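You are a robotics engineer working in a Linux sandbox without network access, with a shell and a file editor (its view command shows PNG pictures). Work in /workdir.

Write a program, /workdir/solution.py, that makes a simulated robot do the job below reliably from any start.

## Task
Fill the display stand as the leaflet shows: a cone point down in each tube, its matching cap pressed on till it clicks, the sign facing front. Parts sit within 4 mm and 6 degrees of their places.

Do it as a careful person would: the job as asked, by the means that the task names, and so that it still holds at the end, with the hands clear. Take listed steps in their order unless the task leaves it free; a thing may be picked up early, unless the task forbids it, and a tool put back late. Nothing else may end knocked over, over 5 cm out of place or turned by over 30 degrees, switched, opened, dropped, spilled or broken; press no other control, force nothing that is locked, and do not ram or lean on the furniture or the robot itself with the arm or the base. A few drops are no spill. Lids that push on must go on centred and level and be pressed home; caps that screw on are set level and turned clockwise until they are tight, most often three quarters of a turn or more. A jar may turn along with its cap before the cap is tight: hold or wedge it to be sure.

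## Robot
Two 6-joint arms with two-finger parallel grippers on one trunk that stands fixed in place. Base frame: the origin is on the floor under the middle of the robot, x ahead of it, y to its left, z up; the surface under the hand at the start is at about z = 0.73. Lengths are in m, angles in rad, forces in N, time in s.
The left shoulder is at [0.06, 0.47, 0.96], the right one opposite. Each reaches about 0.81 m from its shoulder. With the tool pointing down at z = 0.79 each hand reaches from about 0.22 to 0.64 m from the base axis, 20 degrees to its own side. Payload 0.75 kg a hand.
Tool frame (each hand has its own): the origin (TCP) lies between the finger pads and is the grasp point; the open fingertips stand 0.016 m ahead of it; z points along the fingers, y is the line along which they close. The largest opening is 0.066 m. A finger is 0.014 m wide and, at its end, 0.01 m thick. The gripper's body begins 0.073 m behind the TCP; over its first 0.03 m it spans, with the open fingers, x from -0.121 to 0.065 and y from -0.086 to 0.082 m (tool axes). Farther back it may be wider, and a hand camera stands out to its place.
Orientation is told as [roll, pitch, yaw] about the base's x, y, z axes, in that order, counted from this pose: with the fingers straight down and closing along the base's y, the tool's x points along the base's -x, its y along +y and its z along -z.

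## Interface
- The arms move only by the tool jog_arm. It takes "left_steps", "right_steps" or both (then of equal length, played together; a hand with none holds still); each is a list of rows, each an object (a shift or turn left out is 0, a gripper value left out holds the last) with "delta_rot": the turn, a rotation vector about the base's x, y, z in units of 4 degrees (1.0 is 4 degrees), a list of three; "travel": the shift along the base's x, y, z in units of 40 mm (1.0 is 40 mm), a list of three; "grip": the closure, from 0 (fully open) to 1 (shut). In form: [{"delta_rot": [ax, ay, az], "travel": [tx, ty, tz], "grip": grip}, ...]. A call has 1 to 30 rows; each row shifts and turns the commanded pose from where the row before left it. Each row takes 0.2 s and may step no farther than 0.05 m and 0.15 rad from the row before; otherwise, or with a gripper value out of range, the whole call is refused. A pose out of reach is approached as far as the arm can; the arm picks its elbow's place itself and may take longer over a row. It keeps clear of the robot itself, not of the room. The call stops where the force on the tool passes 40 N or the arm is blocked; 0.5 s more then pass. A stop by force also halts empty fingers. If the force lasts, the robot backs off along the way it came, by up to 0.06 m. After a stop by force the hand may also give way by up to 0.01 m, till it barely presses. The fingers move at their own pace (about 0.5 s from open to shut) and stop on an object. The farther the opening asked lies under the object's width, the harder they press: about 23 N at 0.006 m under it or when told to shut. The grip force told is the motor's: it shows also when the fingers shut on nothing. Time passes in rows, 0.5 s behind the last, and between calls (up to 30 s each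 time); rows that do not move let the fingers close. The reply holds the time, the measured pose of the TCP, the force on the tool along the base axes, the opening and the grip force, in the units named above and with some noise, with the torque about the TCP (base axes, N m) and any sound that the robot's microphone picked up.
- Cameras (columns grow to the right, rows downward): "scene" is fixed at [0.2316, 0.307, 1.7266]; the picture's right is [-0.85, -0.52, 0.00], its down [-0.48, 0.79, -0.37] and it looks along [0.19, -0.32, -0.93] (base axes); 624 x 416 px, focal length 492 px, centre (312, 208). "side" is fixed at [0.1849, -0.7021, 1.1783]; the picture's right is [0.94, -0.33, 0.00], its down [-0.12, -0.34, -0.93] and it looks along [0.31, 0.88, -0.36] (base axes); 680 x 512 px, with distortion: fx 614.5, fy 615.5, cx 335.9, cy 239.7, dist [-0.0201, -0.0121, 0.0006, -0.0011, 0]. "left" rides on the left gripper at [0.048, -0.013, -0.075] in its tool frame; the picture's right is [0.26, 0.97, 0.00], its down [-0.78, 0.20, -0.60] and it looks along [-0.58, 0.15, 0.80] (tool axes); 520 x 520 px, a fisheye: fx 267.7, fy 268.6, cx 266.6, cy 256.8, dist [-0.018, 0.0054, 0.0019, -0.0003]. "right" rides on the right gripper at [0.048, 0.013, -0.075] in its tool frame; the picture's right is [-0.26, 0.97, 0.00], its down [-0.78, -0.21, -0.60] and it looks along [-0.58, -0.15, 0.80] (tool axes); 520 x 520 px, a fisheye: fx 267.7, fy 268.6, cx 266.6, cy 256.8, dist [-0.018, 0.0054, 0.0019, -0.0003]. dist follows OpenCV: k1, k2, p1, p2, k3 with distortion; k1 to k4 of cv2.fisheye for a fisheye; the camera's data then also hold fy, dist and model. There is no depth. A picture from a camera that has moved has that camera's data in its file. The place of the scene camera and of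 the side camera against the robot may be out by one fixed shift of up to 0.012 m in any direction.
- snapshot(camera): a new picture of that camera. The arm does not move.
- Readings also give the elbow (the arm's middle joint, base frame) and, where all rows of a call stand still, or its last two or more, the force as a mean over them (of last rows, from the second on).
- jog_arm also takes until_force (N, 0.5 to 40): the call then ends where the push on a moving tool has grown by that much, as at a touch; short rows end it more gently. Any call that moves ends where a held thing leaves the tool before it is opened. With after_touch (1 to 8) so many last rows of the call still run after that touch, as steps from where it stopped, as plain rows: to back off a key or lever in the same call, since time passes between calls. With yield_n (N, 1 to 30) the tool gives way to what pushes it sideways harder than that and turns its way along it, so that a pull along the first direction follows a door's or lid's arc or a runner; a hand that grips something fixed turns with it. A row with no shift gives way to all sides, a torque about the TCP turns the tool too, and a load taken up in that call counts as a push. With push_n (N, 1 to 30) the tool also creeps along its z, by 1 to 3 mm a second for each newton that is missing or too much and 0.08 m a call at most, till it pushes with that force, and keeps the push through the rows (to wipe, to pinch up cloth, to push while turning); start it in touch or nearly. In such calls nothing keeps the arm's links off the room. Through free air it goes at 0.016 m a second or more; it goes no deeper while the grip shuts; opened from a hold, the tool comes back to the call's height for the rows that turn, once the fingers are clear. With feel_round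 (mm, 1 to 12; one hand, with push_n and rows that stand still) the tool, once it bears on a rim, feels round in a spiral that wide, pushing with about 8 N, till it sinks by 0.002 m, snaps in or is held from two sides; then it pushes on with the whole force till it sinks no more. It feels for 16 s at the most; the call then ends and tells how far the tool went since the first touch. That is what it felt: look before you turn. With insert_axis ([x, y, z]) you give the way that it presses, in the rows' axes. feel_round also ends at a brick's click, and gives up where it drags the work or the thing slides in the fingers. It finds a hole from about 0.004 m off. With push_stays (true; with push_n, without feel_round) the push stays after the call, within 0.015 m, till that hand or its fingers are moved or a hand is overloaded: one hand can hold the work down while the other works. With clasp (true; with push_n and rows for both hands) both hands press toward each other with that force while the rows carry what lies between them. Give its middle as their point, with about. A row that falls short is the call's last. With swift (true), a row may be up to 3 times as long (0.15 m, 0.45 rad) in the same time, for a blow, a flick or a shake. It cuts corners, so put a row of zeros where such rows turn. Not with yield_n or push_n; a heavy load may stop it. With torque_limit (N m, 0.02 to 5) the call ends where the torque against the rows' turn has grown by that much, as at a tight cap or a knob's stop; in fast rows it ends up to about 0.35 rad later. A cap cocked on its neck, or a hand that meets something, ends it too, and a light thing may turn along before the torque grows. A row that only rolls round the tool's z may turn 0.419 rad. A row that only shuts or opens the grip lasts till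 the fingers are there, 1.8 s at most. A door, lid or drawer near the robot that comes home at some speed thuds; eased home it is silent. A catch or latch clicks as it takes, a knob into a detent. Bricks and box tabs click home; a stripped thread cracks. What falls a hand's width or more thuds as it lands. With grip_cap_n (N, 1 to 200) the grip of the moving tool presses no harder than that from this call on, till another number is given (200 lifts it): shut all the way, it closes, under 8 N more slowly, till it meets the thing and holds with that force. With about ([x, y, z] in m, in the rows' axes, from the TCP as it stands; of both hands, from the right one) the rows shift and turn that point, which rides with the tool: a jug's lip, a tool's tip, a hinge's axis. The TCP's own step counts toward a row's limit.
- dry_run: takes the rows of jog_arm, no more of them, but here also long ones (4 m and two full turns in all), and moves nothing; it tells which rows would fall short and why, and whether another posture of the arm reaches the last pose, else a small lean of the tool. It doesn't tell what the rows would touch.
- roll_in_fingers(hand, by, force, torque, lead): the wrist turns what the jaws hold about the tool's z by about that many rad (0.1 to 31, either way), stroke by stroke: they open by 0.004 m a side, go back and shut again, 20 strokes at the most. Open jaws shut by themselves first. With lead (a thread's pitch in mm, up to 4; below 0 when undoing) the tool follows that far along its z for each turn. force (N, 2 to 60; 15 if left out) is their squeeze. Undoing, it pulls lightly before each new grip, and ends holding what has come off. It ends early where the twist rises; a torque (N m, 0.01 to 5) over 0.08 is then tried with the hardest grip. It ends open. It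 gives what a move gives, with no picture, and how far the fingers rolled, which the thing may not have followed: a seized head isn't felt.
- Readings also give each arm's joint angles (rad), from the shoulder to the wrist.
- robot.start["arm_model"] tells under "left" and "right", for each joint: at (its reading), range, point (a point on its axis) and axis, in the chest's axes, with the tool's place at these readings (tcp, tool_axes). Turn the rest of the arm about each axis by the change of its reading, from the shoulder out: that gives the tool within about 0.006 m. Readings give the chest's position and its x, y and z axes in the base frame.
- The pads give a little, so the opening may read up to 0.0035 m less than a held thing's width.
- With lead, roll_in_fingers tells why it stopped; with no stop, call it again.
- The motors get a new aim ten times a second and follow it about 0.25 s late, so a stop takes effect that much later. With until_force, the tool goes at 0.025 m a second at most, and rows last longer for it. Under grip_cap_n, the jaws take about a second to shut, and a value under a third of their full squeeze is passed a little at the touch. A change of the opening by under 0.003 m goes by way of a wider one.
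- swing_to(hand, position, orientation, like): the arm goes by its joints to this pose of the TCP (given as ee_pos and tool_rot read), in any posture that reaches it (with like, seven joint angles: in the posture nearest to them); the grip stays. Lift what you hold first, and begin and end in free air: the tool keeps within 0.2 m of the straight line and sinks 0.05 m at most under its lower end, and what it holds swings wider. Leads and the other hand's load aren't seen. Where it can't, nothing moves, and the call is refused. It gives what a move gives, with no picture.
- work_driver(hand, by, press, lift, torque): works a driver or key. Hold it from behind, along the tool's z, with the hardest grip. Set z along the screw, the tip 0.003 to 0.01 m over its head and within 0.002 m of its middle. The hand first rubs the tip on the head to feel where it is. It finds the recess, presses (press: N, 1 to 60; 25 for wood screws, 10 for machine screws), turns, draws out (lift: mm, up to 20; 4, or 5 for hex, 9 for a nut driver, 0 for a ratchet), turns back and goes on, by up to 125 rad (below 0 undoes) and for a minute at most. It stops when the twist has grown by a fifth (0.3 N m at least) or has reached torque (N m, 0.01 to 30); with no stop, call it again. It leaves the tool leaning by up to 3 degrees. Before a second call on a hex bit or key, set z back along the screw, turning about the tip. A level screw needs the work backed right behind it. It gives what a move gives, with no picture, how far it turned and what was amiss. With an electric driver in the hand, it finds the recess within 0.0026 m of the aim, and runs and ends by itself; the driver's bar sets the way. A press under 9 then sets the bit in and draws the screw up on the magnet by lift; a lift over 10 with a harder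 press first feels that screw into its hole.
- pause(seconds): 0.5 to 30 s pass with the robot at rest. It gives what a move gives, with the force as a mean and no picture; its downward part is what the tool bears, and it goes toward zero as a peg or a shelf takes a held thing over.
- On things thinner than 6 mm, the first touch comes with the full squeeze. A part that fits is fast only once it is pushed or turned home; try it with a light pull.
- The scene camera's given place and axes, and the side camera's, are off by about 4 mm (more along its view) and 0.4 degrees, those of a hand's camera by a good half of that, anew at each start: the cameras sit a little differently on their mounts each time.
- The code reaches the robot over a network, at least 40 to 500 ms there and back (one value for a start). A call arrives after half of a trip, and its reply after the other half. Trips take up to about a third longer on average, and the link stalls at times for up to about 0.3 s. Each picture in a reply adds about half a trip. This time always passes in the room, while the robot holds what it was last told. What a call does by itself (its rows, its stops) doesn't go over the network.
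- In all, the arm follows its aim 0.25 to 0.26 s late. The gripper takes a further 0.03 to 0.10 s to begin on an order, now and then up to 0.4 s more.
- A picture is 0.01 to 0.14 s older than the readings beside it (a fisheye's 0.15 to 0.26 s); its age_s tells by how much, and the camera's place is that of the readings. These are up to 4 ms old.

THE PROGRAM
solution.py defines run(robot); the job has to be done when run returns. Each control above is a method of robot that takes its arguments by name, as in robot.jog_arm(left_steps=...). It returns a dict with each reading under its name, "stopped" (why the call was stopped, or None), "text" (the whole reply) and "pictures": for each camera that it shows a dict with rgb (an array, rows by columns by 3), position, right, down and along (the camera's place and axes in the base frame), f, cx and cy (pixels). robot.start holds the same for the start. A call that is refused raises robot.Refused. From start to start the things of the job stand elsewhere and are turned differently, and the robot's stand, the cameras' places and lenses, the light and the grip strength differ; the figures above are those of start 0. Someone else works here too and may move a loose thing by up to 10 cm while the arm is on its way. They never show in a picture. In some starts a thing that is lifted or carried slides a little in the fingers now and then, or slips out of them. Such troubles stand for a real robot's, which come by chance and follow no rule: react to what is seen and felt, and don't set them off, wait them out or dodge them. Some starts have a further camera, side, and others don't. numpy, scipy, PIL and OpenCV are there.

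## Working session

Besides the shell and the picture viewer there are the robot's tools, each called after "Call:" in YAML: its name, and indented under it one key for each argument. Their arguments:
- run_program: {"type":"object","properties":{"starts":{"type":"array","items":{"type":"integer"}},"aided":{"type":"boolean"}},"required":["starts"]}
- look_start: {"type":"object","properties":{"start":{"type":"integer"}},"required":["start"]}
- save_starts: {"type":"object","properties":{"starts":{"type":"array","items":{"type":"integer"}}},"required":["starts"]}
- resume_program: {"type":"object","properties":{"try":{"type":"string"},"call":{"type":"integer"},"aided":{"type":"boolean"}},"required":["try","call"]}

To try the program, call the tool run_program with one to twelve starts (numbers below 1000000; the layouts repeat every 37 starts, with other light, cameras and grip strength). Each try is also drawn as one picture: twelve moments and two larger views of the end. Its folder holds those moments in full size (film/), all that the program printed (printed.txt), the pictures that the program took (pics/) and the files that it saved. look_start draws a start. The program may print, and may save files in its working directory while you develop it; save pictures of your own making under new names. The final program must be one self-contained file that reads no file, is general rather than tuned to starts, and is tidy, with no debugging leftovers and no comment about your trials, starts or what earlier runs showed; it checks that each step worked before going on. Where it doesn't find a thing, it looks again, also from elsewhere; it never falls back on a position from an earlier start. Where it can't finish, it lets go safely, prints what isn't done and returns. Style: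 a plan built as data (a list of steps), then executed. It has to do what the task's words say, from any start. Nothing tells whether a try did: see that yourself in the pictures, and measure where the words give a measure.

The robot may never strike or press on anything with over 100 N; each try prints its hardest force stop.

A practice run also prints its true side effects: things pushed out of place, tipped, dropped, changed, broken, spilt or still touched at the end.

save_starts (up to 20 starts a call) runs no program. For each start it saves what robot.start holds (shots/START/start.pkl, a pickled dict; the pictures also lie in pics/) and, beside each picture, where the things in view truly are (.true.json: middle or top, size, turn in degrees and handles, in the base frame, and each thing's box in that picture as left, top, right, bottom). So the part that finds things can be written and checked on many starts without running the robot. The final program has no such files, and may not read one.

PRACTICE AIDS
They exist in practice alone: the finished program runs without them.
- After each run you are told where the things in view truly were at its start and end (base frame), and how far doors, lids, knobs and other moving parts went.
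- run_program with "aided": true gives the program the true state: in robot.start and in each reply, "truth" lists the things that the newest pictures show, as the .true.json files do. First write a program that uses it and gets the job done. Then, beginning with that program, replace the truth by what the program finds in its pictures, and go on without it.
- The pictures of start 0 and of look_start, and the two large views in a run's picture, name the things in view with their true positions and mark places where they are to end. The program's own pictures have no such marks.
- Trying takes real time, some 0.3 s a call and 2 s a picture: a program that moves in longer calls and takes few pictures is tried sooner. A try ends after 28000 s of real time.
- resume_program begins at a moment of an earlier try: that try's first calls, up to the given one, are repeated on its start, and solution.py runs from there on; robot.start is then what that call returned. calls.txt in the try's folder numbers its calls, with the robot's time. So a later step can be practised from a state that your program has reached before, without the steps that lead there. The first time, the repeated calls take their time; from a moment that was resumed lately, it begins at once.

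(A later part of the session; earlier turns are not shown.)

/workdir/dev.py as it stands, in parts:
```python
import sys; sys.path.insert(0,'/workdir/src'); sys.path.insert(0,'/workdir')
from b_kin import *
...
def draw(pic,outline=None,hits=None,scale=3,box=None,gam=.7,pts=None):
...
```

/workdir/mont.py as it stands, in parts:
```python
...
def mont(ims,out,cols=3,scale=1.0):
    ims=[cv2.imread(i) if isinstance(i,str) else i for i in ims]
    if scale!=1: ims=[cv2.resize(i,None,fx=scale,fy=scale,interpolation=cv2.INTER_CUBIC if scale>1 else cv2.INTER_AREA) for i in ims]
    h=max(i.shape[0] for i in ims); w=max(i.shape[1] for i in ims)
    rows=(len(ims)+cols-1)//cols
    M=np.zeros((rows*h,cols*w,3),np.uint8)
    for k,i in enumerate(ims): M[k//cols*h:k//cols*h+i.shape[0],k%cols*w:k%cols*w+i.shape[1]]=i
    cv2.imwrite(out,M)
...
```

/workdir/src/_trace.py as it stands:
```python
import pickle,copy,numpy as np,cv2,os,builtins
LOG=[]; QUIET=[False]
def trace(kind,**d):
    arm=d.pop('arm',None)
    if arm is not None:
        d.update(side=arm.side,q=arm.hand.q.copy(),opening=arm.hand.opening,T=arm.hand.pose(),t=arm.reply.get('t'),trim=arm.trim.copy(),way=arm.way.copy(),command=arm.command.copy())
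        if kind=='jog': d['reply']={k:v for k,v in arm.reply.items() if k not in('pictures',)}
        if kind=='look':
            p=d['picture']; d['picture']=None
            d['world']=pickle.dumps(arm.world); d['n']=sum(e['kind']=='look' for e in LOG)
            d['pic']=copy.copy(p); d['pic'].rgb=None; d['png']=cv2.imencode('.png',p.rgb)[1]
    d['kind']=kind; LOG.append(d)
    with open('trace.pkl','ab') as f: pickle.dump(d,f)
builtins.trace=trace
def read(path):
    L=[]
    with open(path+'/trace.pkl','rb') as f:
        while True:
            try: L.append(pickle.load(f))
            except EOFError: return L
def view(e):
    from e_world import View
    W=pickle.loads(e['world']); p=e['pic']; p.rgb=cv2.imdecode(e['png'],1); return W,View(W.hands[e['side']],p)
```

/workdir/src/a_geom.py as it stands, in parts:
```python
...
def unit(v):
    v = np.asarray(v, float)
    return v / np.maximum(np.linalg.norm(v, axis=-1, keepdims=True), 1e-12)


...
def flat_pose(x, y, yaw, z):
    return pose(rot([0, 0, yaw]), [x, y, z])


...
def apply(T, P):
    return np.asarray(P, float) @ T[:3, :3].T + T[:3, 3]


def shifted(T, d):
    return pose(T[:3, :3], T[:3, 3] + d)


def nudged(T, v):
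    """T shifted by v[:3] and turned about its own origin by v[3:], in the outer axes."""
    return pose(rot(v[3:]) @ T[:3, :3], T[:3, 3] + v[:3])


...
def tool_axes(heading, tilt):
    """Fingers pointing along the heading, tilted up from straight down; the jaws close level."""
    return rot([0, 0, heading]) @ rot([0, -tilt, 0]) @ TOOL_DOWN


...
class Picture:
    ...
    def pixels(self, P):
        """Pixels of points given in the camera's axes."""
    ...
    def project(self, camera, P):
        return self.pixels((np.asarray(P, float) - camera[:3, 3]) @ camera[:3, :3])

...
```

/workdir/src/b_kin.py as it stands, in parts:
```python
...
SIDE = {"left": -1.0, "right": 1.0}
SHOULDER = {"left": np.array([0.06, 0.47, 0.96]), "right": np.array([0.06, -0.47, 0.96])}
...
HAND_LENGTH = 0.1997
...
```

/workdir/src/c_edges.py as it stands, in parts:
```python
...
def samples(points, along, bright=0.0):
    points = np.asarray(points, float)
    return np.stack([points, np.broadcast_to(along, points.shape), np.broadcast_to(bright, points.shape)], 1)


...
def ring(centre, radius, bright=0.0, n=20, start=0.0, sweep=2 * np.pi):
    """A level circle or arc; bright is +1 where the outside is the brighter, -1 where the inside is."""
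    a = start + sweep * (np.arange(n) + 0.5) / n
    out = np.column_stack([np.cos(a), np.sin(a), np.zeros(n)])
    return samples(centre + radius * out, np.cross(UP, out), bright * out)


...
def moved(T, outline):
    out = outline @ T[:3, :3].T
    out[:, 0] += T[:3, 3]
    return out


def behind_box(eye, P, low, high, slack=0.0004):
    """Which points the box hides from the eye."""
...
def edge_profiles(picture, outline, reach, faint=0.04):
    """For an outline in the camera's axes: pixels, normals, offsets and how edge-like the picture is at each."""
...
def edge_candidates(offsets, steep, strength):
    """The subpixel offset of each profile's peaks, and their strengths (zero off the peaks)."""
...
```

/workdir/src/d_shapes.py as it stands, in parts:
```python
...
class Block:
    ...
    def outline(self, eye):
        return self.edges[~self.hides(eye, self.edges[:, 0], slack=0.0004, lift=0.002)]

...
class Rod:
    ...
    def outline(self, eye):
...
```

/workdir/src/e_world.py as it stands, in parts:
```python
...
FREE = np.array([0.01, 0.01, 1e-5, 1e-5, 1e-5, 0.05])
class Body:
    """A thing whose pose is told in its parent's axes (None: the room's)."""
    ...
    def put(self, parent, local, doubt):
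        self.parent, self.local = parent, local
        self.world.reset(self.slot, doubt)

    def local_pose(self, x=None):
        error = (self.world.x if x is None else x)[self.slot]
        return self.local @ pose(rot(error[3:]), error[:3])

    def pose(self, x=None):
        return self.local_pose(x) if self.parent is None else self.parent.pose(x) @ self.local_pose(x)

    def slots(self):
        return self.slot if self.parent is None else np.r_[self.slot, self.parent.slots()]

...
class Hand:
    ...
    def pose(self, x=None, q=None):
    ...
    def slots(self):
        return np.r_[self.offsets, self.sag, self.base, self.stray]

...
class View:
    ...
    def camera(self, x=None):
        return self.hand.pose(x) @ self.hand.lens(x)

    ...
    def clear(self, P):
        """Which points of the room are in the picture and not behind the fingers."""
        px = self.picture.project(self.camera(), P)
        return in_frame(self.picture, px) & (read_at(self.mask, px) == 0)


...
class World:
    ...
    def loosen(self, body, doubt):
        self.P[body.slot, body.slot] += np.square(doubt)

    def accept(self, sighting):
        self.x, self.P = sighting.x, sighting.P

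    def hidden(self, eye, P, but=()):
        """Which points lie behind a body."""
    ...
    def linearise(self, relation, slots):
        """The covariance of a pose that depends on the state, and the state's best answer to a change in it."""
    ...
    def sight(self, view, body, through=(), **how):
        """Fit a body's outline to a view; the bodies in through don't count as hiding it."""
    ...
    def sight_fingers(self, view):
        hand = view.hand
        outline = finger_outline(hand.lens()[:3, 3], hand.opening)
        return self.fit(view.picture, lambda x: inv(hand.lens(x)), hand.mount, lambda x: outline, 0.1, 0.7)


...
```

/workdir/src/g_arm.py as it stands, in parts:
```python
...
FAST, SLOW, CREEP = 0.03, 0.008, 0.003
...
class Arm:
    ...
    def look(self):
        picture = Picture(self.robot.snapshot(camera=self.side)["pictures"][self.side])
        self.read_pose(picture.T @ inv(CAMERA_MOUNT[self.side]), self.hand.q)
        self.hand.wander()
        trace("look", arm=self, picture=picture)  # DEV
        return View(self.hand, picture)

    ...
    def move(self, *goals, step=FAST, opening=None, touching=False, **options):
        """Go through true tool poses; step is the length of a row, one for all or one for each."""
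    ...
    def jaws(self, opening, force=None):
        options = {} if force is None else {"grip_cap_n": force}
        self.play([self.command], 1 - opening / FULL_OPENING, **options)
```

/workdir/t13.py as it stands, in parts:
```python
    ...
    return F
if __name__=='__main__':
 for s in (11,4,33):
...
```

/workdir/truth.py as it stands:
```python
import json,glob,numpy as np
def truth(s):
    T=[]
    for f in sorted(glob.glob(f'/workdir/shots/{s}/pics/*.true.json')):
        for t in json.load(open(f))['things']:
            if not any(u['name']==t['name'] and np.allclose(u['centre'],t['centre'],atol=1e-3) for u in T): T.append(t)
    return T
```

```bash
cd /workdir && cat > exp.py <<'E'
import sys; sys.path.insert(0,'/workdir'); sys.path.insert(0,'/workdir/src')
from dev import *
import _trace
from g_arm import *
from truth import truth
def radial(side,p): d=p-SHOULDER[side]; return np.arctan2(d[1],d[0])
def hold(side,p,tilt,zg=.008,turn=0):
    R=tool_axes(radial(side,p)+turn,tilt); return pose(R,p-R@[FINGER_X,0,zg])
def need(side,pts,zg=.008):
    for t in np.radians(np.arange(0,85,2)):
        if all(np.linalg.norm(apply(hold(side,p,t,zg),[0,0,-HAND_LENGTH])-SHOULDER[side])<.58 for p in pts): return t
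    return t
def viewpose(side,p,far,turn=0,extra=0):
    for t in np.radians(np.arange(0,85,2)):
        T=hold(side,p,t+extra,far,turn)
        if np.linalg.norm(apply(T,[0,0,-HAND_LENGTH])-SHOULDER[side])<.57: break
    return T
def layout(robot):
    T=robot.start['truth']; T=T['things'] if isinstance(T,dict) else T
    c=[t for t in T if 'sign' in t['name']][0]['centre']
    return min(range(37),key=lambda s:np.linalg.norm(np.array([t for t in truth(s) if 'sign' in t['name']][0]['centre'])-c))
def build(W,s):
    T=truth(s); B={}
    for name,key,shape in (('stand','stand',STAND),('tube rack','tube',TUBE_RACK),('cone rack','cone',CONE_RACK),('holder','sign',SIGN_HOLDER)):
        t=[t for t in T if key in t['name']]; B[name]=Body(W,name,shape,None,flat_pose(*np.mean([u['centre'][:2] for u in t],0),np.radians(t[0]['yaw']),TABLE),FREE*.3)
    B['tubes']=[Body(W,'tube',TUBE,B['tube rack'],pose(None,p),[.0004,.0004,1e-5,.006,.006,1e-5]) for p in TUBE_RACK.seats]
    B['cones']=[Body(W,'cone',CONE,B['cone rack'],pose(None,p),[.0004,.0004,1e-5,.01,.01,1e-5]) for p in CONE_RACK.seats]
    B['sign']=Body(W,'sign',SIGN,B['holder'],pose(None,SIGN_HOLDER.seats[0]),[.001,.0004,1e-5,.01,1e-5,.005])
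    B['caps']=[Body(W,'cap',CAP,None,flat_pose(*t['centre'][:2],0,TABLE),[.003,.003,1e-5,1e-5,1e-5,1e-5],t['name']) for t in T if 'cap' in t['name']]
    return B
def see(A,*bodies,least=.55,tag=''):
    V=A.look(); out=[]
    for b in bodies:
        f=A.world.sight(V,b); out.append('%s %.2f/%d s%.1f'%(b.name,f.share,len(f.hits),f.surprise))
        if f.share>least and f.surprise<5: A.world.accept(f)
    print(' look',sum(e['kind']=='look' for e in _trace.LOG)-1,tag,*out); return V
def go(A,*T,tag='',**k):
    st=A.move(*T,**k); m=gap(T[-1],A.hand.pose())*1000
    print(' go',tag,m.round(1),'F',A.reply[A.side+'_force'],'w',A.hand.opening,st or ''); return st
PARK={h:pose(tool_axes(0,0),[.28,-SIDE[h]*.42,1.0]) for h in SIDE}
def calibrate(A,B):
    S=B['stand']; p=S.foot+.04*UP
    for k,(far,turn,extra) in enumerate(((.2,0,0),(.15,.5,.2),(.13,-.4,.4))):
        go(A,viewpose(A.side,p,far,turn,extra),tag='view'); V=see(A,S)
        if k==0:
            f=A.world.sight_fingers(V); A.world.accept(f); print(' fingers',f.share)
E
cat > solution.py <<'E'
import sys; sys.path.insert(0,'/workdir')
from exp import *
def run(robot):
    W=World(); s=layout(robot); B=build(W,s); A={h:Arm(robot,W,h) for h in SIDE}; L,R=A['left'],A['right']; S=B['stand']
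    for h in SIDE: go(A[h],PARK[h])
    print(robot.dry_run(left_steps=[{'travel':[20,0,0]}])['text'][-400:])
    calibrate(R,B)
    for n,far in (('cone rack',.2),('holder',.14),('holder',.09)):
        go(R,shifted(R.hand.pose(),.04*UP) if n=='cone rack' else R.hand.pose(),viewpose('right',B[n].foot+.03*UP,far,0 if far>.1 else .5)); see(R,B[n],least=2)
    go(R,shifted(R.hand.pose(),.1*UP),PARK['right'])
    calibrate(L,B)
    go(L,shifted(L.hand.pose(),.04*UP),viewpose('left',B['tube rack'].foot+.03*UP,.2)); see(L,B['tube rack'])
    tubes=sorted(B['tubes'],key=lambda b:np.linalg.norm(b.foot-SHOULDER['left']))
    seats=sorted(STAND.seats,key=lambda p:-np.linalg.norm((apply(S.pose(),p)-SHOULDER['left'])[:2]))
    for tube,seat,force in zip(tubes[:3],seats,(10,20,6)):
        tilt=need('left',[tube.top+.05*UP,tube.top-.015*UP,apply(S.pose(),seat)+.16*UP,apply(S.pose(),seat)+.1*UP]); print('tilt',np.degrees(tilt))
        G=lambda up:hold('left',tube.top+(up-.015)*UP,tilt)
        go(L,G(.06),G(.04),opening=.036,tag='hover'); see(L,B['tube rack'],tube)
        go(L,G(.025),step=SLOW); see(L,B['tube rack'],tube)
        go(L,G(0),step=SLOW,tag='at'); see(L,B['tube rack'],tube)
        L.jaws(0,force); print('grip',L.hand.opening,L.squeeze); see(L,B['tube rack'],tube)
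        local=inv(L.hand.pose())@tube.pose(); print('local',gap(inv(G(0))@tube.pose(),local)*1000)
        local=inv(G(0))@tube.pose()
        tube.put(L.hand,local,[.001,.001,.001,.015,.015,1e-5])
        T=L.hand.pose(); go(L,shifted(T,.035*UP),shifted(T,.05*UP),step=[CREEP*2,SLOW],tag='lift'); see(L,B['tube rack'])
        def P(up):
            foot=apply(S.pose(),seat)+up*UP; Rm=tool_axes(radial('left',foot),tilt); return pose(Rm,foot-Rm@tube.local_pose()[:3,3])
        hi=P(.15 if tilt>.5 else .14); 
        go(L,viewpose('left',L.hand.pose()[:3,3]+.0*UP,0) if False else shifted(L.hand.pose(),.0*UP),P(.05),P(.04),step=[FAST,FAST,SLOW],tag='over'); see(L,S,tube)
        go(L,P(.034),step=SLOW); see(L,S,tube)
        go(L,P(.02),step=CREEP,touching=True,tag='in'); see(L,S)
        go(L,P(0),step=CREEP*2,touching=True,tag='down'); see(L,S)
        L.jaws(.036); tube.put(S,pose(None,seat),[.0005,.0005,.003,.01,.01,1e-5]); see(L,S,tube)
        go(L,shifted(L.hand.pose(),.04*UP),step=SLOW); see(L,S,tube); print('seat',W.x[tube.slot]*1000)
        break
E
echo
```

```text
(no output)
```

Call:
run_program:
  starts: [7,29]
  aided: true

```text
start 7: the program ran to its end; ended at 67 s after 46 calls; force stops 0; side effects: none; picture: runs/008_start7/film.png
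truly, at the start (base frame, m): display stand middle [0.362, 0.084, 0.758], turned -80.0 degrees; clear tube middle [0.432, 0.334, 0.795], turned -82.0 degrees; brown cone middle [0.366, -0.127, 0.792], turned -93.0 degrees; clear tube middle [0.438, 0.289, 0.795], turned -82.0 degrees; white cone middle [0.276, -0.121, 0.792], turned -93.0 degrees; clear tube middle [0.445, 0.243, 0.795], turned -82.0 degrees; pink cone middle [0.321, -0.124, 0.792], turned -93.0 degrees; clear tube middle [0.477, 0.341, 0.795], turned -82.0 degrees; brown cone middle [0.364, -0.165, 0.792], turned -93.0 degrees; clear tube middle [0.484, 0.295, 0.795], turned -82.0 degrees; white cone middle [0.274, -0.159, 0.792], turned -93.0 degrees; clear tube middle [0.49, 0.25, 0.795], turned -82.0 degrees; pink cone middle [0.319, -0.162, 0.792], turned -93.0 degrees; sign middle [0.372, -0.294, 0.757], turned -113.0 degrees; brown cap middle [0.202, 0.17, 0.738], turned -70.0 degrees; white cap middle [0.342, 0.37, 0.738], turned -105.0 degrees
truly, at the end (base frame, m): display stand middle [0.362, 0.084, 0.758], turned -80.0 degrees; clear tube middle [0.357, -0.091, 0.74], turned -97.0 degrees; brown cone middle [0.366, -0.127, 0.792], turned -93.0 degrees; clear tube middle [0.438, 0.29, 0.795], turned -82.0 degrees; white cone middle [0.276, -0.121, 0.792], turned -93.0 degrees; clear tube middle [0.445, 0.243, 0.795], turned -82.0 degrees; pink cone middle [0.321, -0.124, 0.792], turned -93.0 degrees; clear tube middle [0.478, 0.341, 0.795], turned -82.0 degrees; brown cone middle [0.364, -0.165, 0.792], turned -93.0 degrees; clear tube middle [0.484, 0.295, 0.795], turned -82.0 degrees; white cone middle [0.274, -0.159, 0.792], turned -93.0 degrees; clear tube middle [0.49,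 0.25, 0.795], turned -82.0 degrees; pink cone middle [0.319, -0.162, 0.792], turned -93.0 degrees; sign middle [0.372, -0.294, 0.757], turned -113.0 degrees; brown cap middle [0.202, 0.17, 0.738], turned -70.0 degrees; white cap middle [0.342, 0.37, 0.738], turned -105.0 degrees
61 
left hand would fall short: row 1 (row 1: the arm is stretched; short by 0.462 m and 0.0 rad; no clear posture reaches the last pose from here)
 go view [ -2.9  -4.   -3.3 -16.1   4.4  -2.8] F [-7.6, -11.7, -2.2] w 0.0661 
 look 0  stand 0.94/368 s2.0
 fingers 0.9069767441860465
 go view [ 2.7 -0.6 -0.4  0.8 -4.8 -5. ] F [-10.1, -15.7, -2.2] w 0.0661 
 look 1  stand 0.95/364 s2.5
 go view [ 1.   1.1  1.2  4.4 -2.4  4.7] F [-3.7, -9.3, 1.1] w 0.0661 
 look 2  stand 0.98/349 s1.6
 go  [-0.5  2.   1.7 10.5 -6.8  0.6] F [7.1, 10.0, -0.2] w 0.0661 
 look 3  cone rack 1.00/92 s1.3
 go  [ 0.3 -0.1  0.2  0.6  0.1  4. ] F [5.2, 4.4, 1.6] w 0.0661 
 look 4  holder 0.97/88 s3.9
 go  [ 0.8  0.3  0.1  1.6 -2.7 -2.1] F [2.0, 1.7, 3.3] w 0.0661 
 look 5  holder 0.79/91 s5.0
 go  [-0.4  1.9 -0.2  5.3 -1.4 -0.5] F [7.1, 3.1, 1.9] w 0.0661 
 go view [-2.1  4.1 -2.2  5.8  0.7  7.3] F [-8.7, 12.1, -4.1] w 0.0659 
 look 6  stand 0.95/346 s1.1
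 fingers 0.9534883720930233
 go view [ 3.2 -0.2  0.7  5.1  7.7 -1.5] F [8.1, -11.4, -0.5] w 0.0659 
 look 7  stand 0.95/355 s2.5
 go view [ 1.6  0.8  0.1 -6.  -5.1  5.2] F [8.3, -9.1, -2.3] w 0.0659 
 look 8  stand 0.98/362 s1.0
 go  [ 0.5 -0.6 -1.3 -0.4 -2.9 -5.6] F [-11.4, 4.4, -3.3] w 0.0659 
 look 9  tube rack 0.65/114 s3.0
tilt 0.0
 go hover [ 1.  -1.  -0.1  2.3  1.  -4.9] F [1.1, -1.6, 4.7] w 0.036 
 look 10  tube rack 0.89/106 s3.7 tube 0.72/54 s3.7
 go  [-0.8 -0.8 -0.1  3.4  0.7 -4.4] F [-1.7, 0.0, 4.2] w 0.036 
 look 11  tube rack 0.89/102 s1.7 tube 0.72/54 s2.1
 go at [-0.7  1.5 -1.   0.3  7.7  1.7] F [-0.9, -0.2, 4.0] w 0.036 
 look 12  tube rack 0.96/92 s2.5 tube 0.72/54 s1.1
grip 0.0186 8.3
 look 13  tube rack 0.97/90 s1.0 tube 0.32/37 s1.8
local [-0.4795 -0.3454 -1.6364 -4.5095 -2.4335 -1.182 ]
 go lift [ 1.2  0.2  0.8  4.2 -5.1  3.8] F [-0.2, 0.6, -6.7] w 0.0186 
 look 14  tube rack 0.96/104 s1.0
 go over [-0.2  0.2 -1.8  4.9  1.7  2.5] F [1.9, -0.9, 3.3] w 0.0181 
 look 15  stand 0.98/286 s0.7 tube 0.40/55 s3.6
 go  [-0.3 -0.6 -0.3 -0.5 -0.8  0.8] F [15.1, -17.9, 0.4] w 0.0181 
 look 16  stand 0.98/282 s2.3 tube 0.36/56 s1.8
 go in [  1.6  -1.8   1.5 -10.4  -7.1  -0.3] F [10.3, -13.2, 11.7] w 0.0182 
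 look 17  stand 0.96/277 s0.8
 go down [  2.3  -3.   11.1 -20.2 -16.3   1.4] F [6.9, -9.1, 13.0] w 0.0183 
 look 18  stand 0.97/253 s0.9
 look 19  stand 0.99/241 s0.9 tube 0.13/52 s0.6
 go  [-0.3 -0.2 -0.   2.1  1.6 -0.1] F [-0.8, 1.4, -7.0] w 0.036 
 look 20  stand 0.97/275 s1.2 tube 0.19/52 s0.3
seat [0. 0. 0. 0. 0. 0.]

start 29: the program ran to its end; ended at 73 s after 46 calls; force stops 0; side effects: none; picture: runs/008_start29/film.png
truly, at the start (base frame, m): display stand middle [0.495, 0.02, 0.758], turned -95.0 degrees; clear tube middle [0.494, 0.292, 0.795], turned -81.0 degrees; brown cone middle [0.616, -0.143, 0.792], turned -75.0 degrees; clear tube middle [0.501, 0.247, 0.795], turned -81.0 degrees; white cone middle [0.529, -0.166, 0.792], turned -75.0 degrees; clear tube middle [0.508, 0.202, 0.795], turned -81.0 degrees; pink cone middle [0.572, -0.155, 0.792], turned -75.0 degrees; clear tube middle [0.539, 0.3, 0.795], turned -81.0 degrees; brown cone middle [0.625, -0.18, 0.792], turned -75.0 degrees; clear tube middle [0.546, 0.254, 0.795], turned -81.0 degrees; white cone middle [0.538, -0.203, 0.792], turned -75.0 degrees; clear tube middle [0.553, 0.209, 0.795], turned -81.0 degrees; pink cone middle [0.582, -0.192, 0.792], turned -75.0 degrees; sign middle [0.348, -0.256, 0.757], turned -125.0 degrees; brown cap middle [0.317, 0.139, 0.738], turned -114.0 degrees; white cap middle [0.423, 0.301, 0.738], turned -81.0 degrees
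truly, at the end (base frame, m): display stand middle [0.495, 0.02, 0.758], turned -95.0 degrees; clear tube middle [0.367, -0.184, 0.739], turned 49.0 degrees; brown cone middle [0.616, -0.143, 0.792], turned -75.0 degrees; clear tube middle [0.499, 0.244, 0.795], turned -78.0 degrees; white cone middle [0.529, -0.166, 0.792], turned -75.0 degrees; clear tube middle [0.508, 0.199, 0.795], turned -79.0 degrees; pink cone middle [0.572, -0.155, 0.792], turned -75.0 degrees; clear tube middle [0.535, 0.298, 0.795], turned -79.0 degrees; brown cone middle [0.625, -0.18, 0.792], turned -75.0 degrees; clear tube middle [0.544, 0.253, 0.795], turned -79.0 degrees; white cone middle [0.538, -0.203, 0.792], turned -75.0 degrees; clear tube middle [0.553, 0.208, 0.795], turned -79.0 degrees; pink cone middle [0.582, -0.192, 0.792], turned -75.0 degrees; sign middle [0.348, -0.256, 0.757], turned -125.0 degrees; brown cap middle [0.317, 0.139, 0.738], turned -114.0 degrees; white cap middle [0.423, 0.301, 0.738], turned -81.0 degrees
 w 0.0659 
left hand would fall short: row 1 (row 1: the arm is stretched; short by 0.462 m and 0.0 rad; no clear posture reaches the last pose from here)
 go view [ -3.3  -3.3  -2.9 -14.8   1.7  -2.5] F [-11.7, -14.4, -3.1] w 0.0659 
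 look 0  stand 0.88/368 s1.0
 fingers 0.7558139534883721
 go view [ 2.3 -1.3  0.4 -5.9 -1.6 -9.1] F [-15.1, -13.4, -2.6] w 0.0659 
 look 1  stand 0.95/363 s2.0
 go view [ 0.8  1.2 -0.1 -1.5 -1.7  0.4] F [-11.0, -16.3, -0.6] w 0.0659 
 look 2  stand 0.98/350 s1.9
 go  [-0.9 -0.7  0.4  5.5  0.6 -0.9] F [-17.0, -10.1, -4.4] w 0.0659 
 look 3  cone rack 0.98/124 s1.0
 go  [ 2.3  2.1  2.   2.9 -6.9 -4.2] F [9.2, 6.8, -1.1] w 0.0659 
 look 4  holder 0.96/77 s4.4
 go  [-1.1 -0.4  0.5  6.5  0.1 -2.4] F [1.0, 0.8, 5.2] w 0.0659 
 look 5  holder 0.85/96 s5.9
 go  [ 0.4  1.  -0.6  2.8 -3.4  2.3] F [8.5, 1.7, 2.2] w 0.0659 
 go view [-2.4  3.3 -1.4 11.6  5.8  4.5] F [-11.8, 14.1, -4.6] w 0.0661 
 look 6  stand 0.98/357 s1.5
 fingers 0.9069767441860465
 go view [ 0.7  1.  -0.5  1.  -0.4  3.5] F [-13.6, 16.7, -2.4] w 0.0661 
 look 7  stand 0.99/349 s2.0
 go view [ 2.4  0.6 -0.6  1.3 -4.6  9.2] F [1.9, -2.1, 3.2] w 0.0661 
 look 8  stand 0.99/368 s2.1
 go  [ 1.1 -0.8 -0.7 -0.1  0.3 -3.4] F [-16.8, 8.1, -4.7] w 0.0661 
 look 9  tube rack 0.64/110 s1.1
tilt 38.0
 go hover [ 0.6 -0.6  2.2 -0.6 -0.3 -0. ] F [1.5, -1.9, 4.1] w 0.036 
 look 10  tube rack 0.89/117 s1.7 tube 0.57/54 s2.5
 go  [-0.9  0.   0.3 -0.8 -6.  -0.2] F [2.7, -1.0, 5.0] w 0.036 
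 look 11  tube rack 0.89/126 s1.9 tube 0.52/54 s1.1
 go at [ 0.3  0.   0.4  1.3 -4.4  0.4] F [3.9, -1.9, 4.5] w 0.036 
 look 12  tube rack 0.89/126 s0.8 tube 0.52/54 s2.0
grip 0.0185 8.8
 look 13  tube rack 0.90/125 s2.1 tube 0.49/43 s2.5
local [ 0.1521 -0.919  -0.369   2.5782 -0.6749 -4.8626]
 go lift [-2.4  0.8 -1.6  1.7  3.1 -1.4] F [-1.5, 0.2, -7.4] w 0.0183 
 look 14  tube rack 0.82/120 s1.2
 go over [-0.9  2.8 -6.6 17.6  9.8 -0.2] F [-13.7, 15.6, -0.1] w 0.0184 
 look 15  stand 0.96/99 s0.6 tube 0.53/60 s1.7
 go  [0.  1.1 0.7 6.1 2.4 1.6] F [6.3, -7.6, -1.8] w 0.0184 
 look 16  stand 0.95/96 s0.5 tube 0.45/60 s1.6
 go in [ 1.7 -0.7  4.8 -2.8 -7.   2.8] F [3.3, -3.1, 3.3] w 0.0184 
 look 17  stand 0.95/95 s2.0
 go down [  5.2  -4.7  19.5 -29.7 -31.8   1.2] F [8.7, -8.6, 9.3] w 0.0184 
 look 18  stand 0.10/94 s1.0
 look 19  stand 0.99/96 s1.1 tube 0.35/52 s1.2
 go  [ 0.9  0.1 -0.9  6.7 -1.6 -0.3] F [-2.4, 1.8, -6.8] w 0.0361 
 look 20  stand 0.99/73 s1.0 tube 0.28/54 s2.7
seat [0. 0. 0. 0. 0. 0.]
```

```bash
cd /workdir && cat > show.py <<'E'
import sys
from exp import *
def show(run,ns,box=(0,0,520,520),scale=1,cols=3,over=None,gam=.8):
    Lg=[e for e in _trace.read(glob.glob(f'runs/{run}')[0]) if e['kind']=='look']; ims=[]
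    for n in ns:
        W,V=_trace.view(Lg[n]); pts=np.zeros((0,2))
        if over:
            C=V.camera()
            for b in W.bodies:
                if b.name in over:
                    T=b.pose(); o=b.shape.outline(apply(inv(T),C[:3,3])); pts=np.r_[pts,V.picture.project(C,apply(T,o[:,0]))]
        im=draw(V.picture,pts=pts,scale=scale,box=box,gam=gam); cv2.putText(im,str(n),(5,20),0,.7,(0,255,255),2); ims.append(im)
    mont(ims,'v/m.png',cols)
if __name__=='__main__':
    a=sys.argv; show(a[1],eval(a[2]),**eval('dict(%s)'%(a[3] if len(a)>3 else '')))
E
python show.py 008_start7 "range(12,21)" "box=(140,30,400,350),scale=2,cols=3"
```

```text
Traceback (most recent call last):
  File "/workdir/show.py", line 15, in <module>
    a=sys.argv; show(a[1],eval(a[2]),**eval('dict(%s)'%(a[3] if len(a)>3 else '')))
                ~~~~^^^^^^^^^^^^^^^^^^^^^^^^^^^^^^^^^^^^^^^^^^^^^^^^^^^^^^^^^^^^^^^
  File "/workdir/show.py", line 4, in show
    Lg=[e for e in _trace.read(glob.glob(f'runs/{run}')[0]) if e['kind']=='look']; ims=[]
                   ^^^^^^
NameError: name '_trace' is not defined. Did you mean: 'trace'?
```

View /workdir/v/m.png

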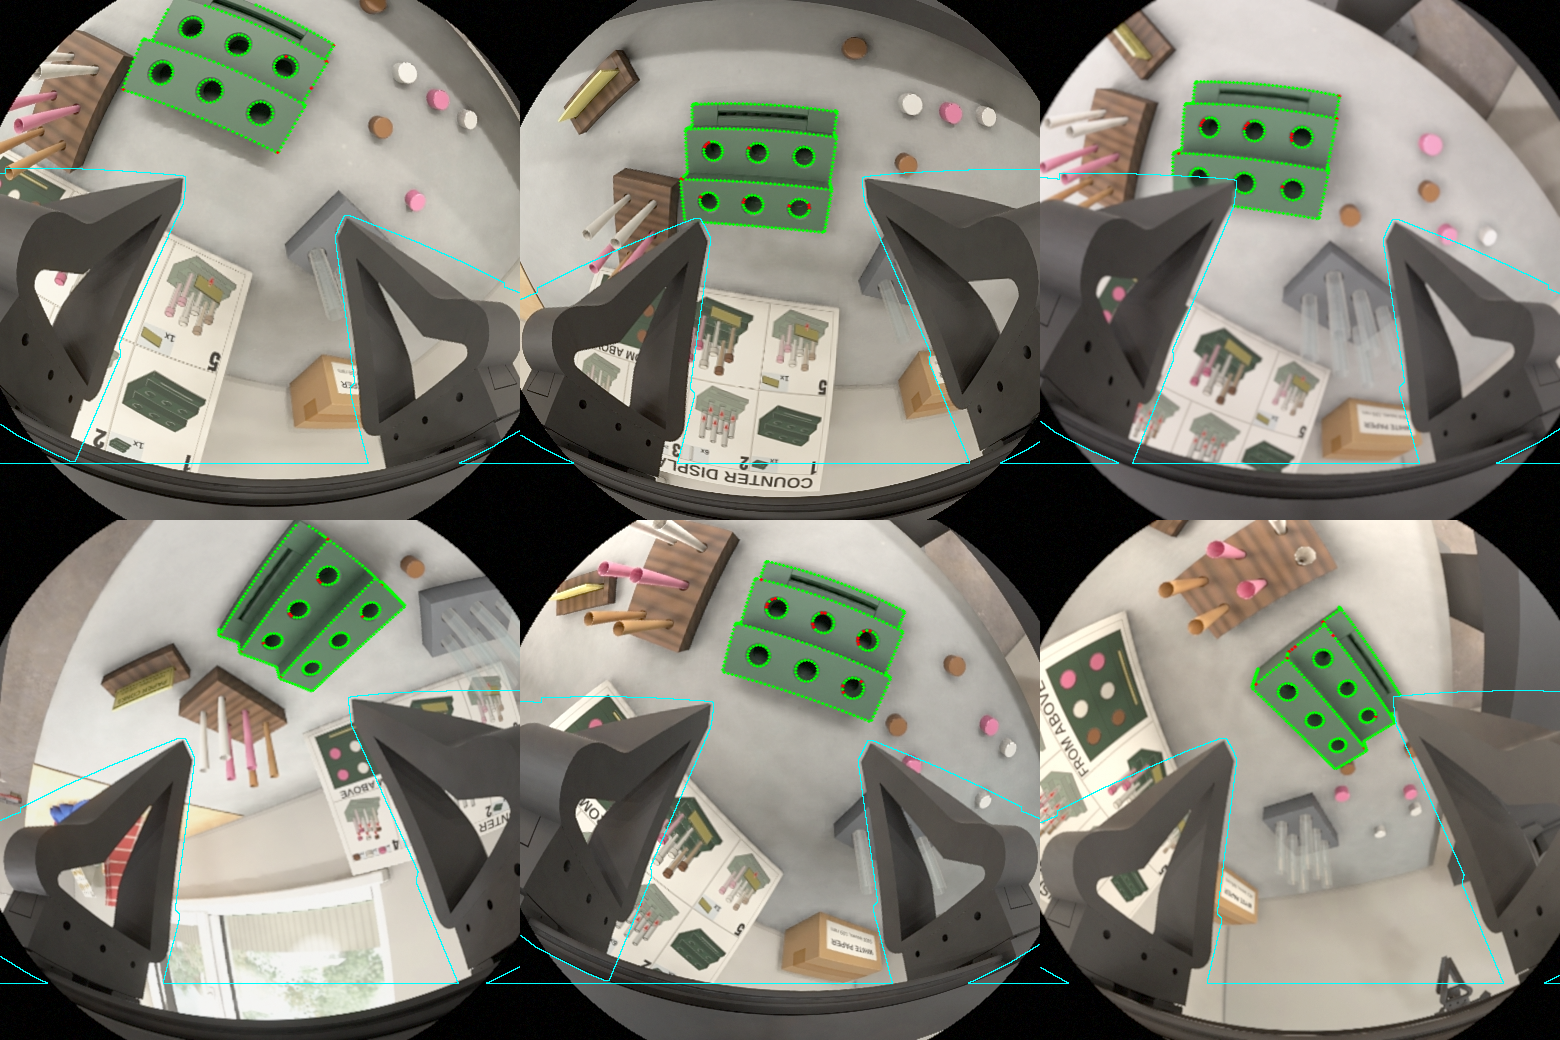

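```bash
cd /workdir && sed -i 's/^from exp import \*/from exp import *\nimport _trace/' show.py && python show.py 008_start7 "range(12,20)" "box=(160,30,380,330),scale=2,cols=4,over=['tube']"
```

```text
(no output)
```

View /workdir/v/m.png

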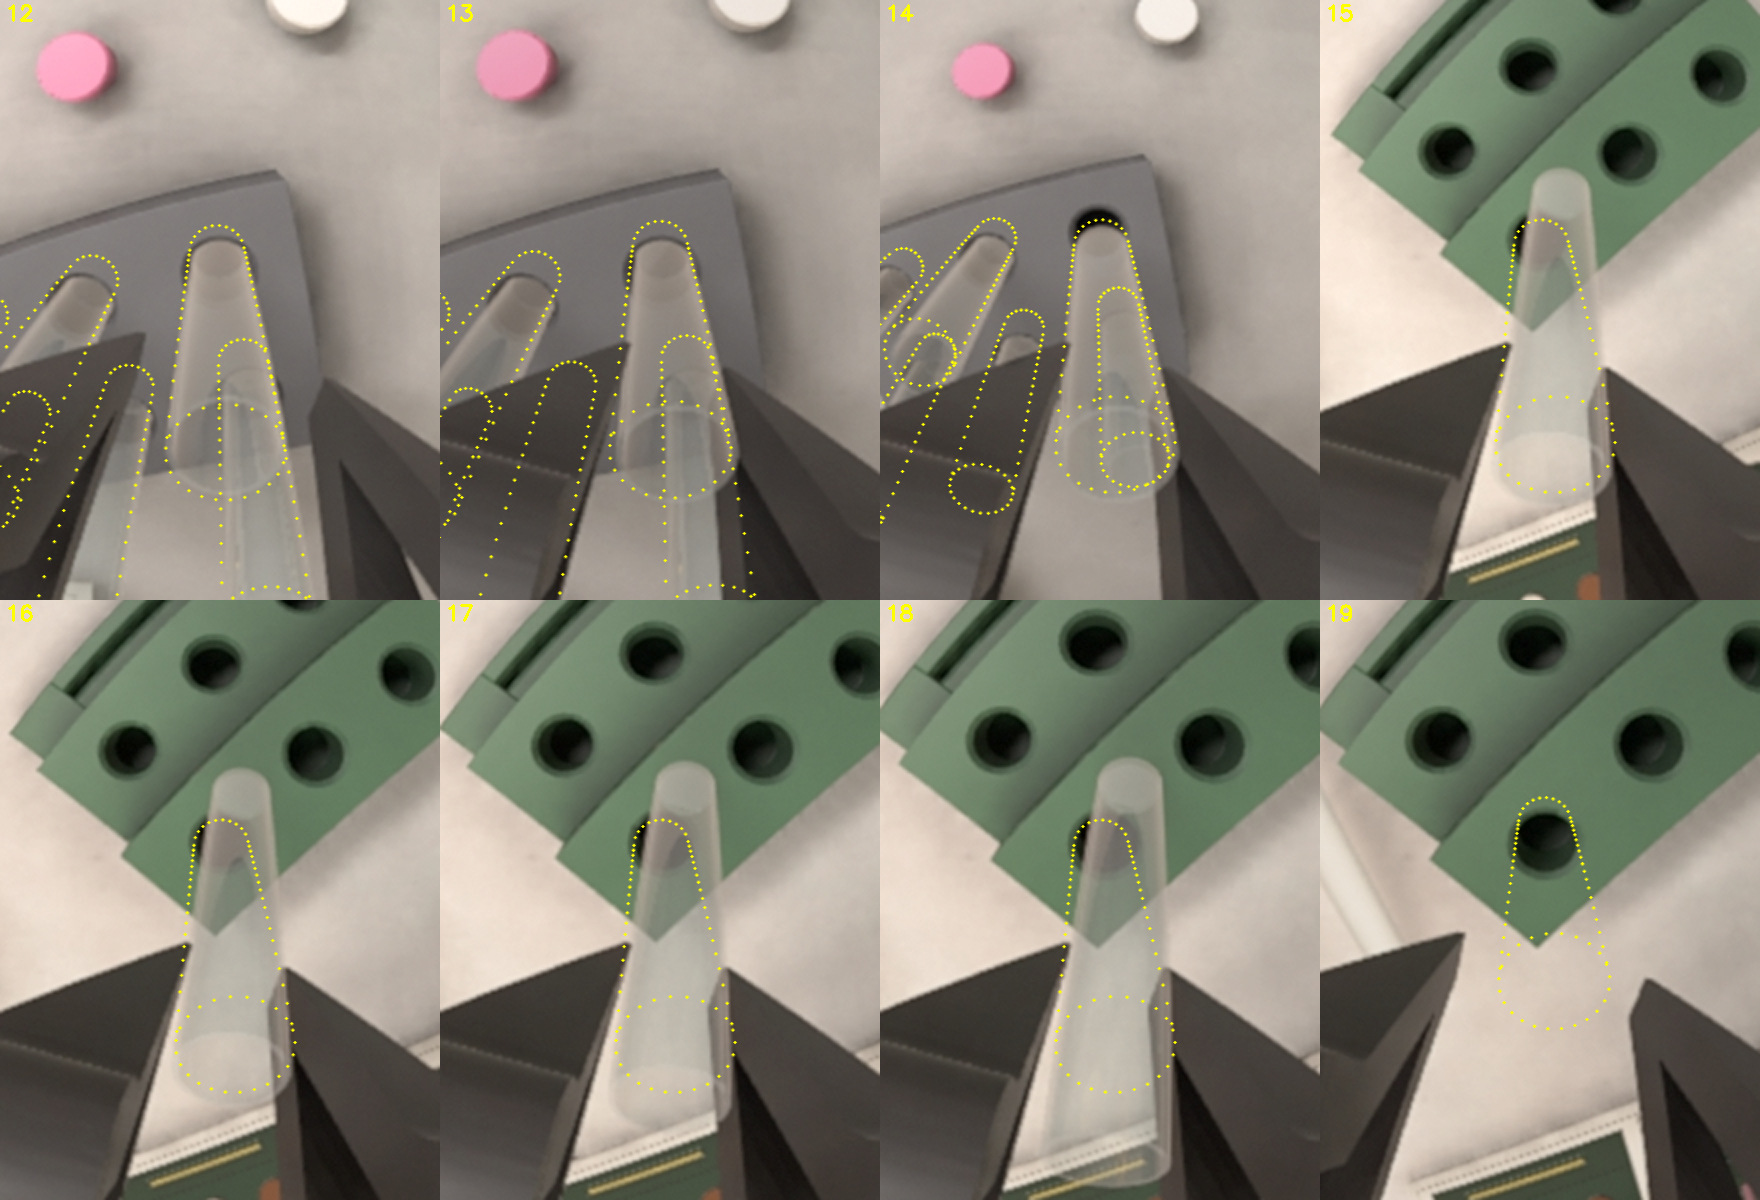

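```bash
cd /workdir && python show.py 008_start29 "range(10,18)" "box=(130,0,390,330),scale=1.7,cols=4,over=['tube']"
```

```text
(no output)
```

View /workdir/v/m.png

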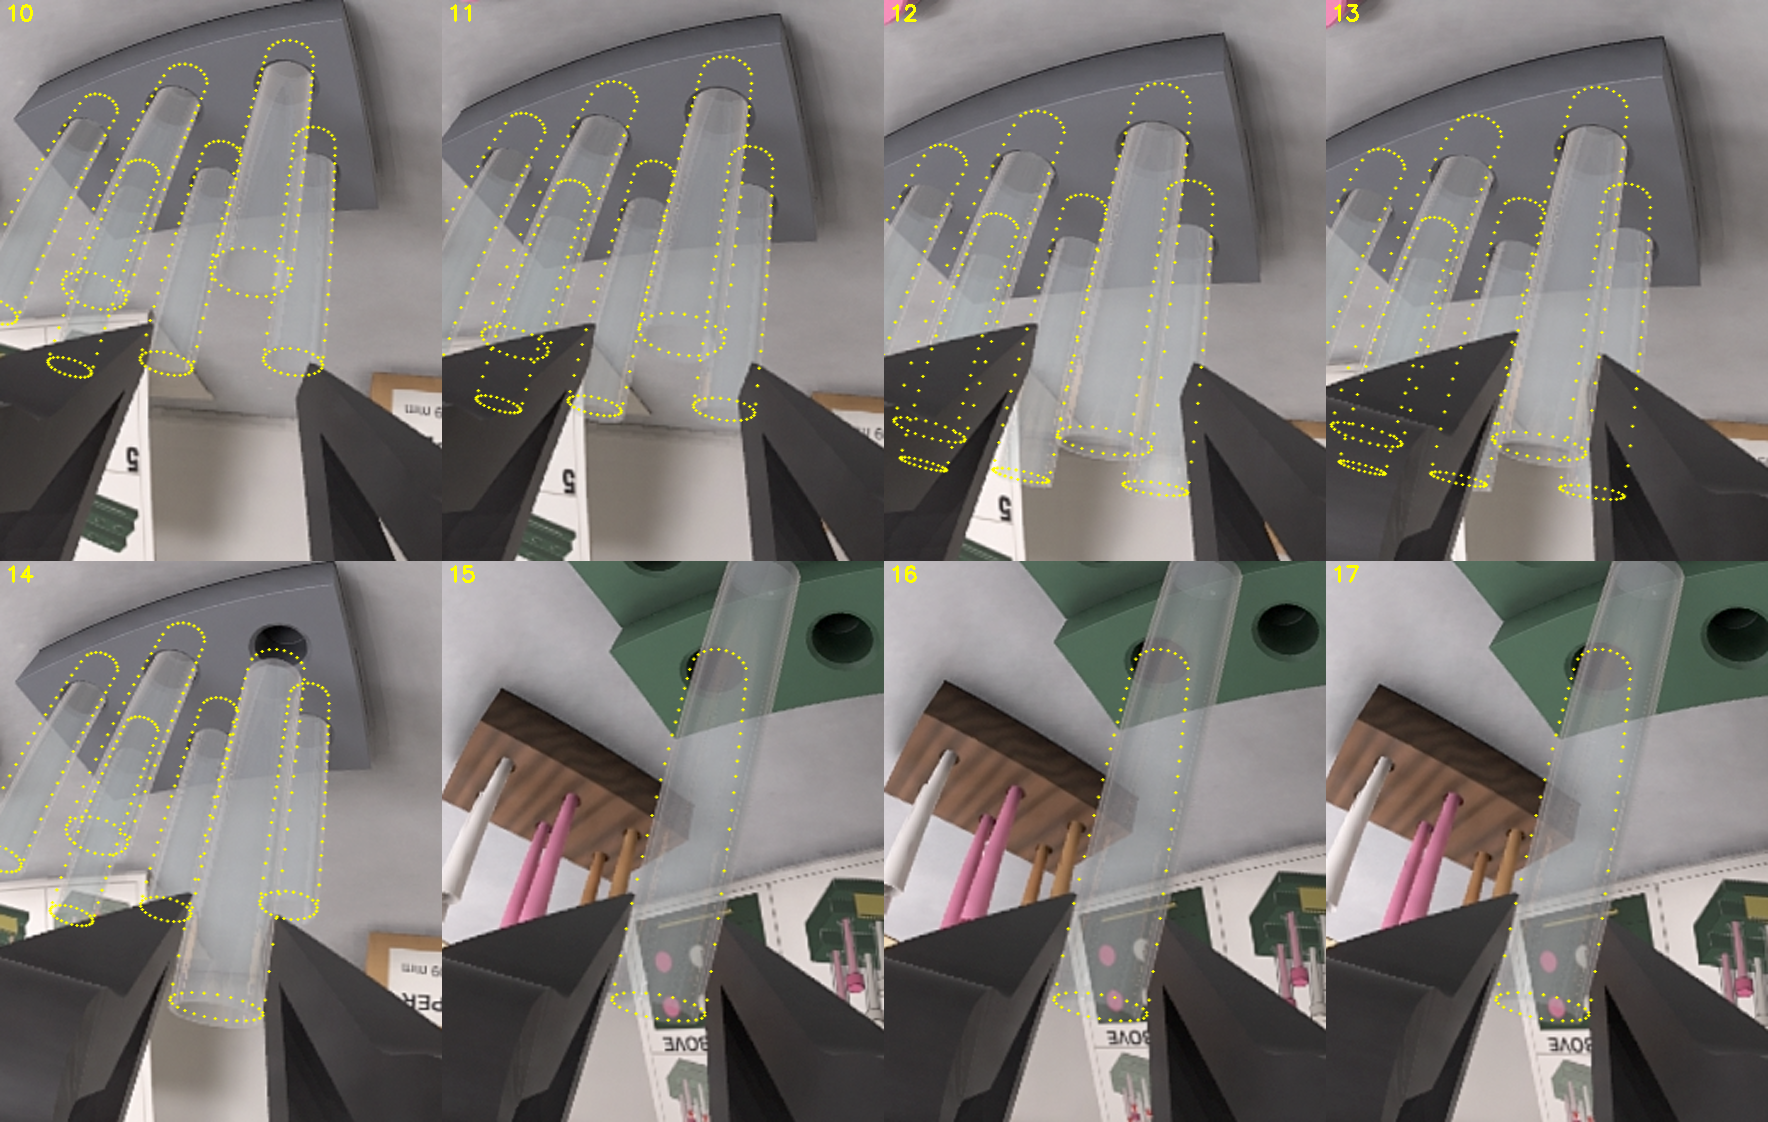

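```bash
cd /workdir && cat > geomfit.py <<'E'
from exp import *
import _trace
def looks(run): return [e for e in _trace.read('runs/'+run) if e['kind']=='look']
def geomfit(views,name,edges_fn,g0,sig,hide_fn=None,reaches=(8,6,4,3,2,2),faint=.04,out=True):
    D=[]
    for e in views:
        W,V=_trace.view(e); b=[b for b in W.bodies if b.name==name][0]
        W.loosen(b,FREE*.2)
        rel=lambda x,V=V,b=b:inv(V.camera(x))@b.pose(x)
        cov,gain=W.linearise(rel,np.r_[V.slots(),b.slots()]); f=W.sight(V,b)
        D.append(dict(W=W,V=V,b=b,T0=rel(W.x),L=np.linalg.cholesky(cov)));  D[-1]['y']=np.linalg.solve(D[-1]['L'],gap(D[-1]['T0'],rel(f.x)))*(f.share>.5)
    g=np.array(g0,float); n=len(g)
    for reach in reaches:
        E=edges_fn(g)
        for d in D:
            T=nudged(d['T0'],d['L']@d['y']); eye=inv(T)[:3,3]; C=d['V'].camera(); P=apply(C@T,E[:,0])
            keep=d['V'].clear(P)&~d['W'].hidden(C[:3,3],P,but=[b for b in d['W'].bodies if b is d['b'] or b.name=='tube'])
            if hide_fn: keep&=~hide_fn(g,eye,E[:,0])
            px,nm,*pr=edge_profiles(d['V'].picture,moved(T,E[keep]),reach,faint); f,s=edge_candidates(*pr)
            k=np.argmax(s*np.exp(-.5*(f/(reach*.6))**2),1); i=np.arange(len(k)); d.update(keep=keep,t=px+nm*f[i,k][:,None],n=nm,s=s[i,k])
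        def res(v):
            E=edges_fn(v[:n]); R=[(v[:n]-g0)/sig*.3,v[n:]*.3]
            for k,d in enumerate(D):
                T=nudged(d['T0'],d['L']@v[n+6*k:n+6*k+6]); R.append(((d['V'].picture.pixels(apply(T,E[d['keep'],0]))-d['t'])*d['n']).sum(1)*d['s'])
            return np.concatenate(R)
        r=optimize.least_squares(res,np.r_[g,np.concatenate([d['y'] for d in D])],loss='cauchy',f_scale=reach/4,x_scale=np.r_[np.full(n,.001),np.ones(6*len(D))],max_nfev=8)
        g=r.x[:n]
        for k,d in enumerate(D): d['y']=r.x[n+6*k:n+6*k+6]
    print(name,(g*1000).round(2),'med',np.median(abs(r.fun)).round(2))
    return [draw(d['V'].picture,moved(nudged(d['T0'],d['L']@d['y']),edges_fn(g)[d['keep']]),scale=440) for d in D]
def ln(a,b,n,br=0.): a=np.array(a,float);b=np.array(b,float); return samples(a+np.outer((np.arange(n)+.5)/n,b-a),unit(b-a),br)
def boxe(a,b,h,z0=0,floor=True):
    c=[(-a,-b),(a,-b),(a,b),(-a,b)]; E=[]
    for p,q in zip(c,c[1:]+c[:1]): E+=[ln((*p,h),(*q,h),20),ln((*p,z0),(*p,h),6)]+([ln((*p,z0),(*q,z0),10)] if floor else [])
    return np.concatenate(E)
if __name__=='__main__':
    A,B=looks('008_start7'),looks('008_start29')
    hide=lambda g,eye,P:behind_box(eye,P,(-g[0],-g[1],0),(g[0],g[1],g[2]))
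    ims=geomfit([A[3],B[3]],'cone rack',lambda g:np.concatenate([boxe(*g[:3])]+[ring(np.array([x,y,g[2]]),g[3],n=12) for x,y,_ in CONE_RACK.seats]),[.041,.07,.036,.005],.004,hide)
    ims+=geomfit([A[4],A[5],B[4],B[5]],'holder',lambda g:boxe(*g),[.052,.015,.02],.004,hide,reaches=(14,10,8,6,4,3,2,2))
    ims+=geomfit([A[9],A[10],A[12],A[14],B[9],B[10],B[12],B[14]],'tube rack',lambda g:np.concatenate([boxe(*g[:3])]+[ring(np.array([x,y,g[2]]),g[3],n=12) for x,y,_ in TUBE_RACK.seats]),[.072,.045,.03,.0105],.004,hide)[::2]
    mont(ims,'v/m.png',4)
E
python geomfit.py
```

```text
cone rack [41.7  71.18 33.8   3.74] med 0.1
holder [49.19 12.95 20.15] med 0.19
tube rack [71.78 47.76 30.74  9.95] med 0.17
```

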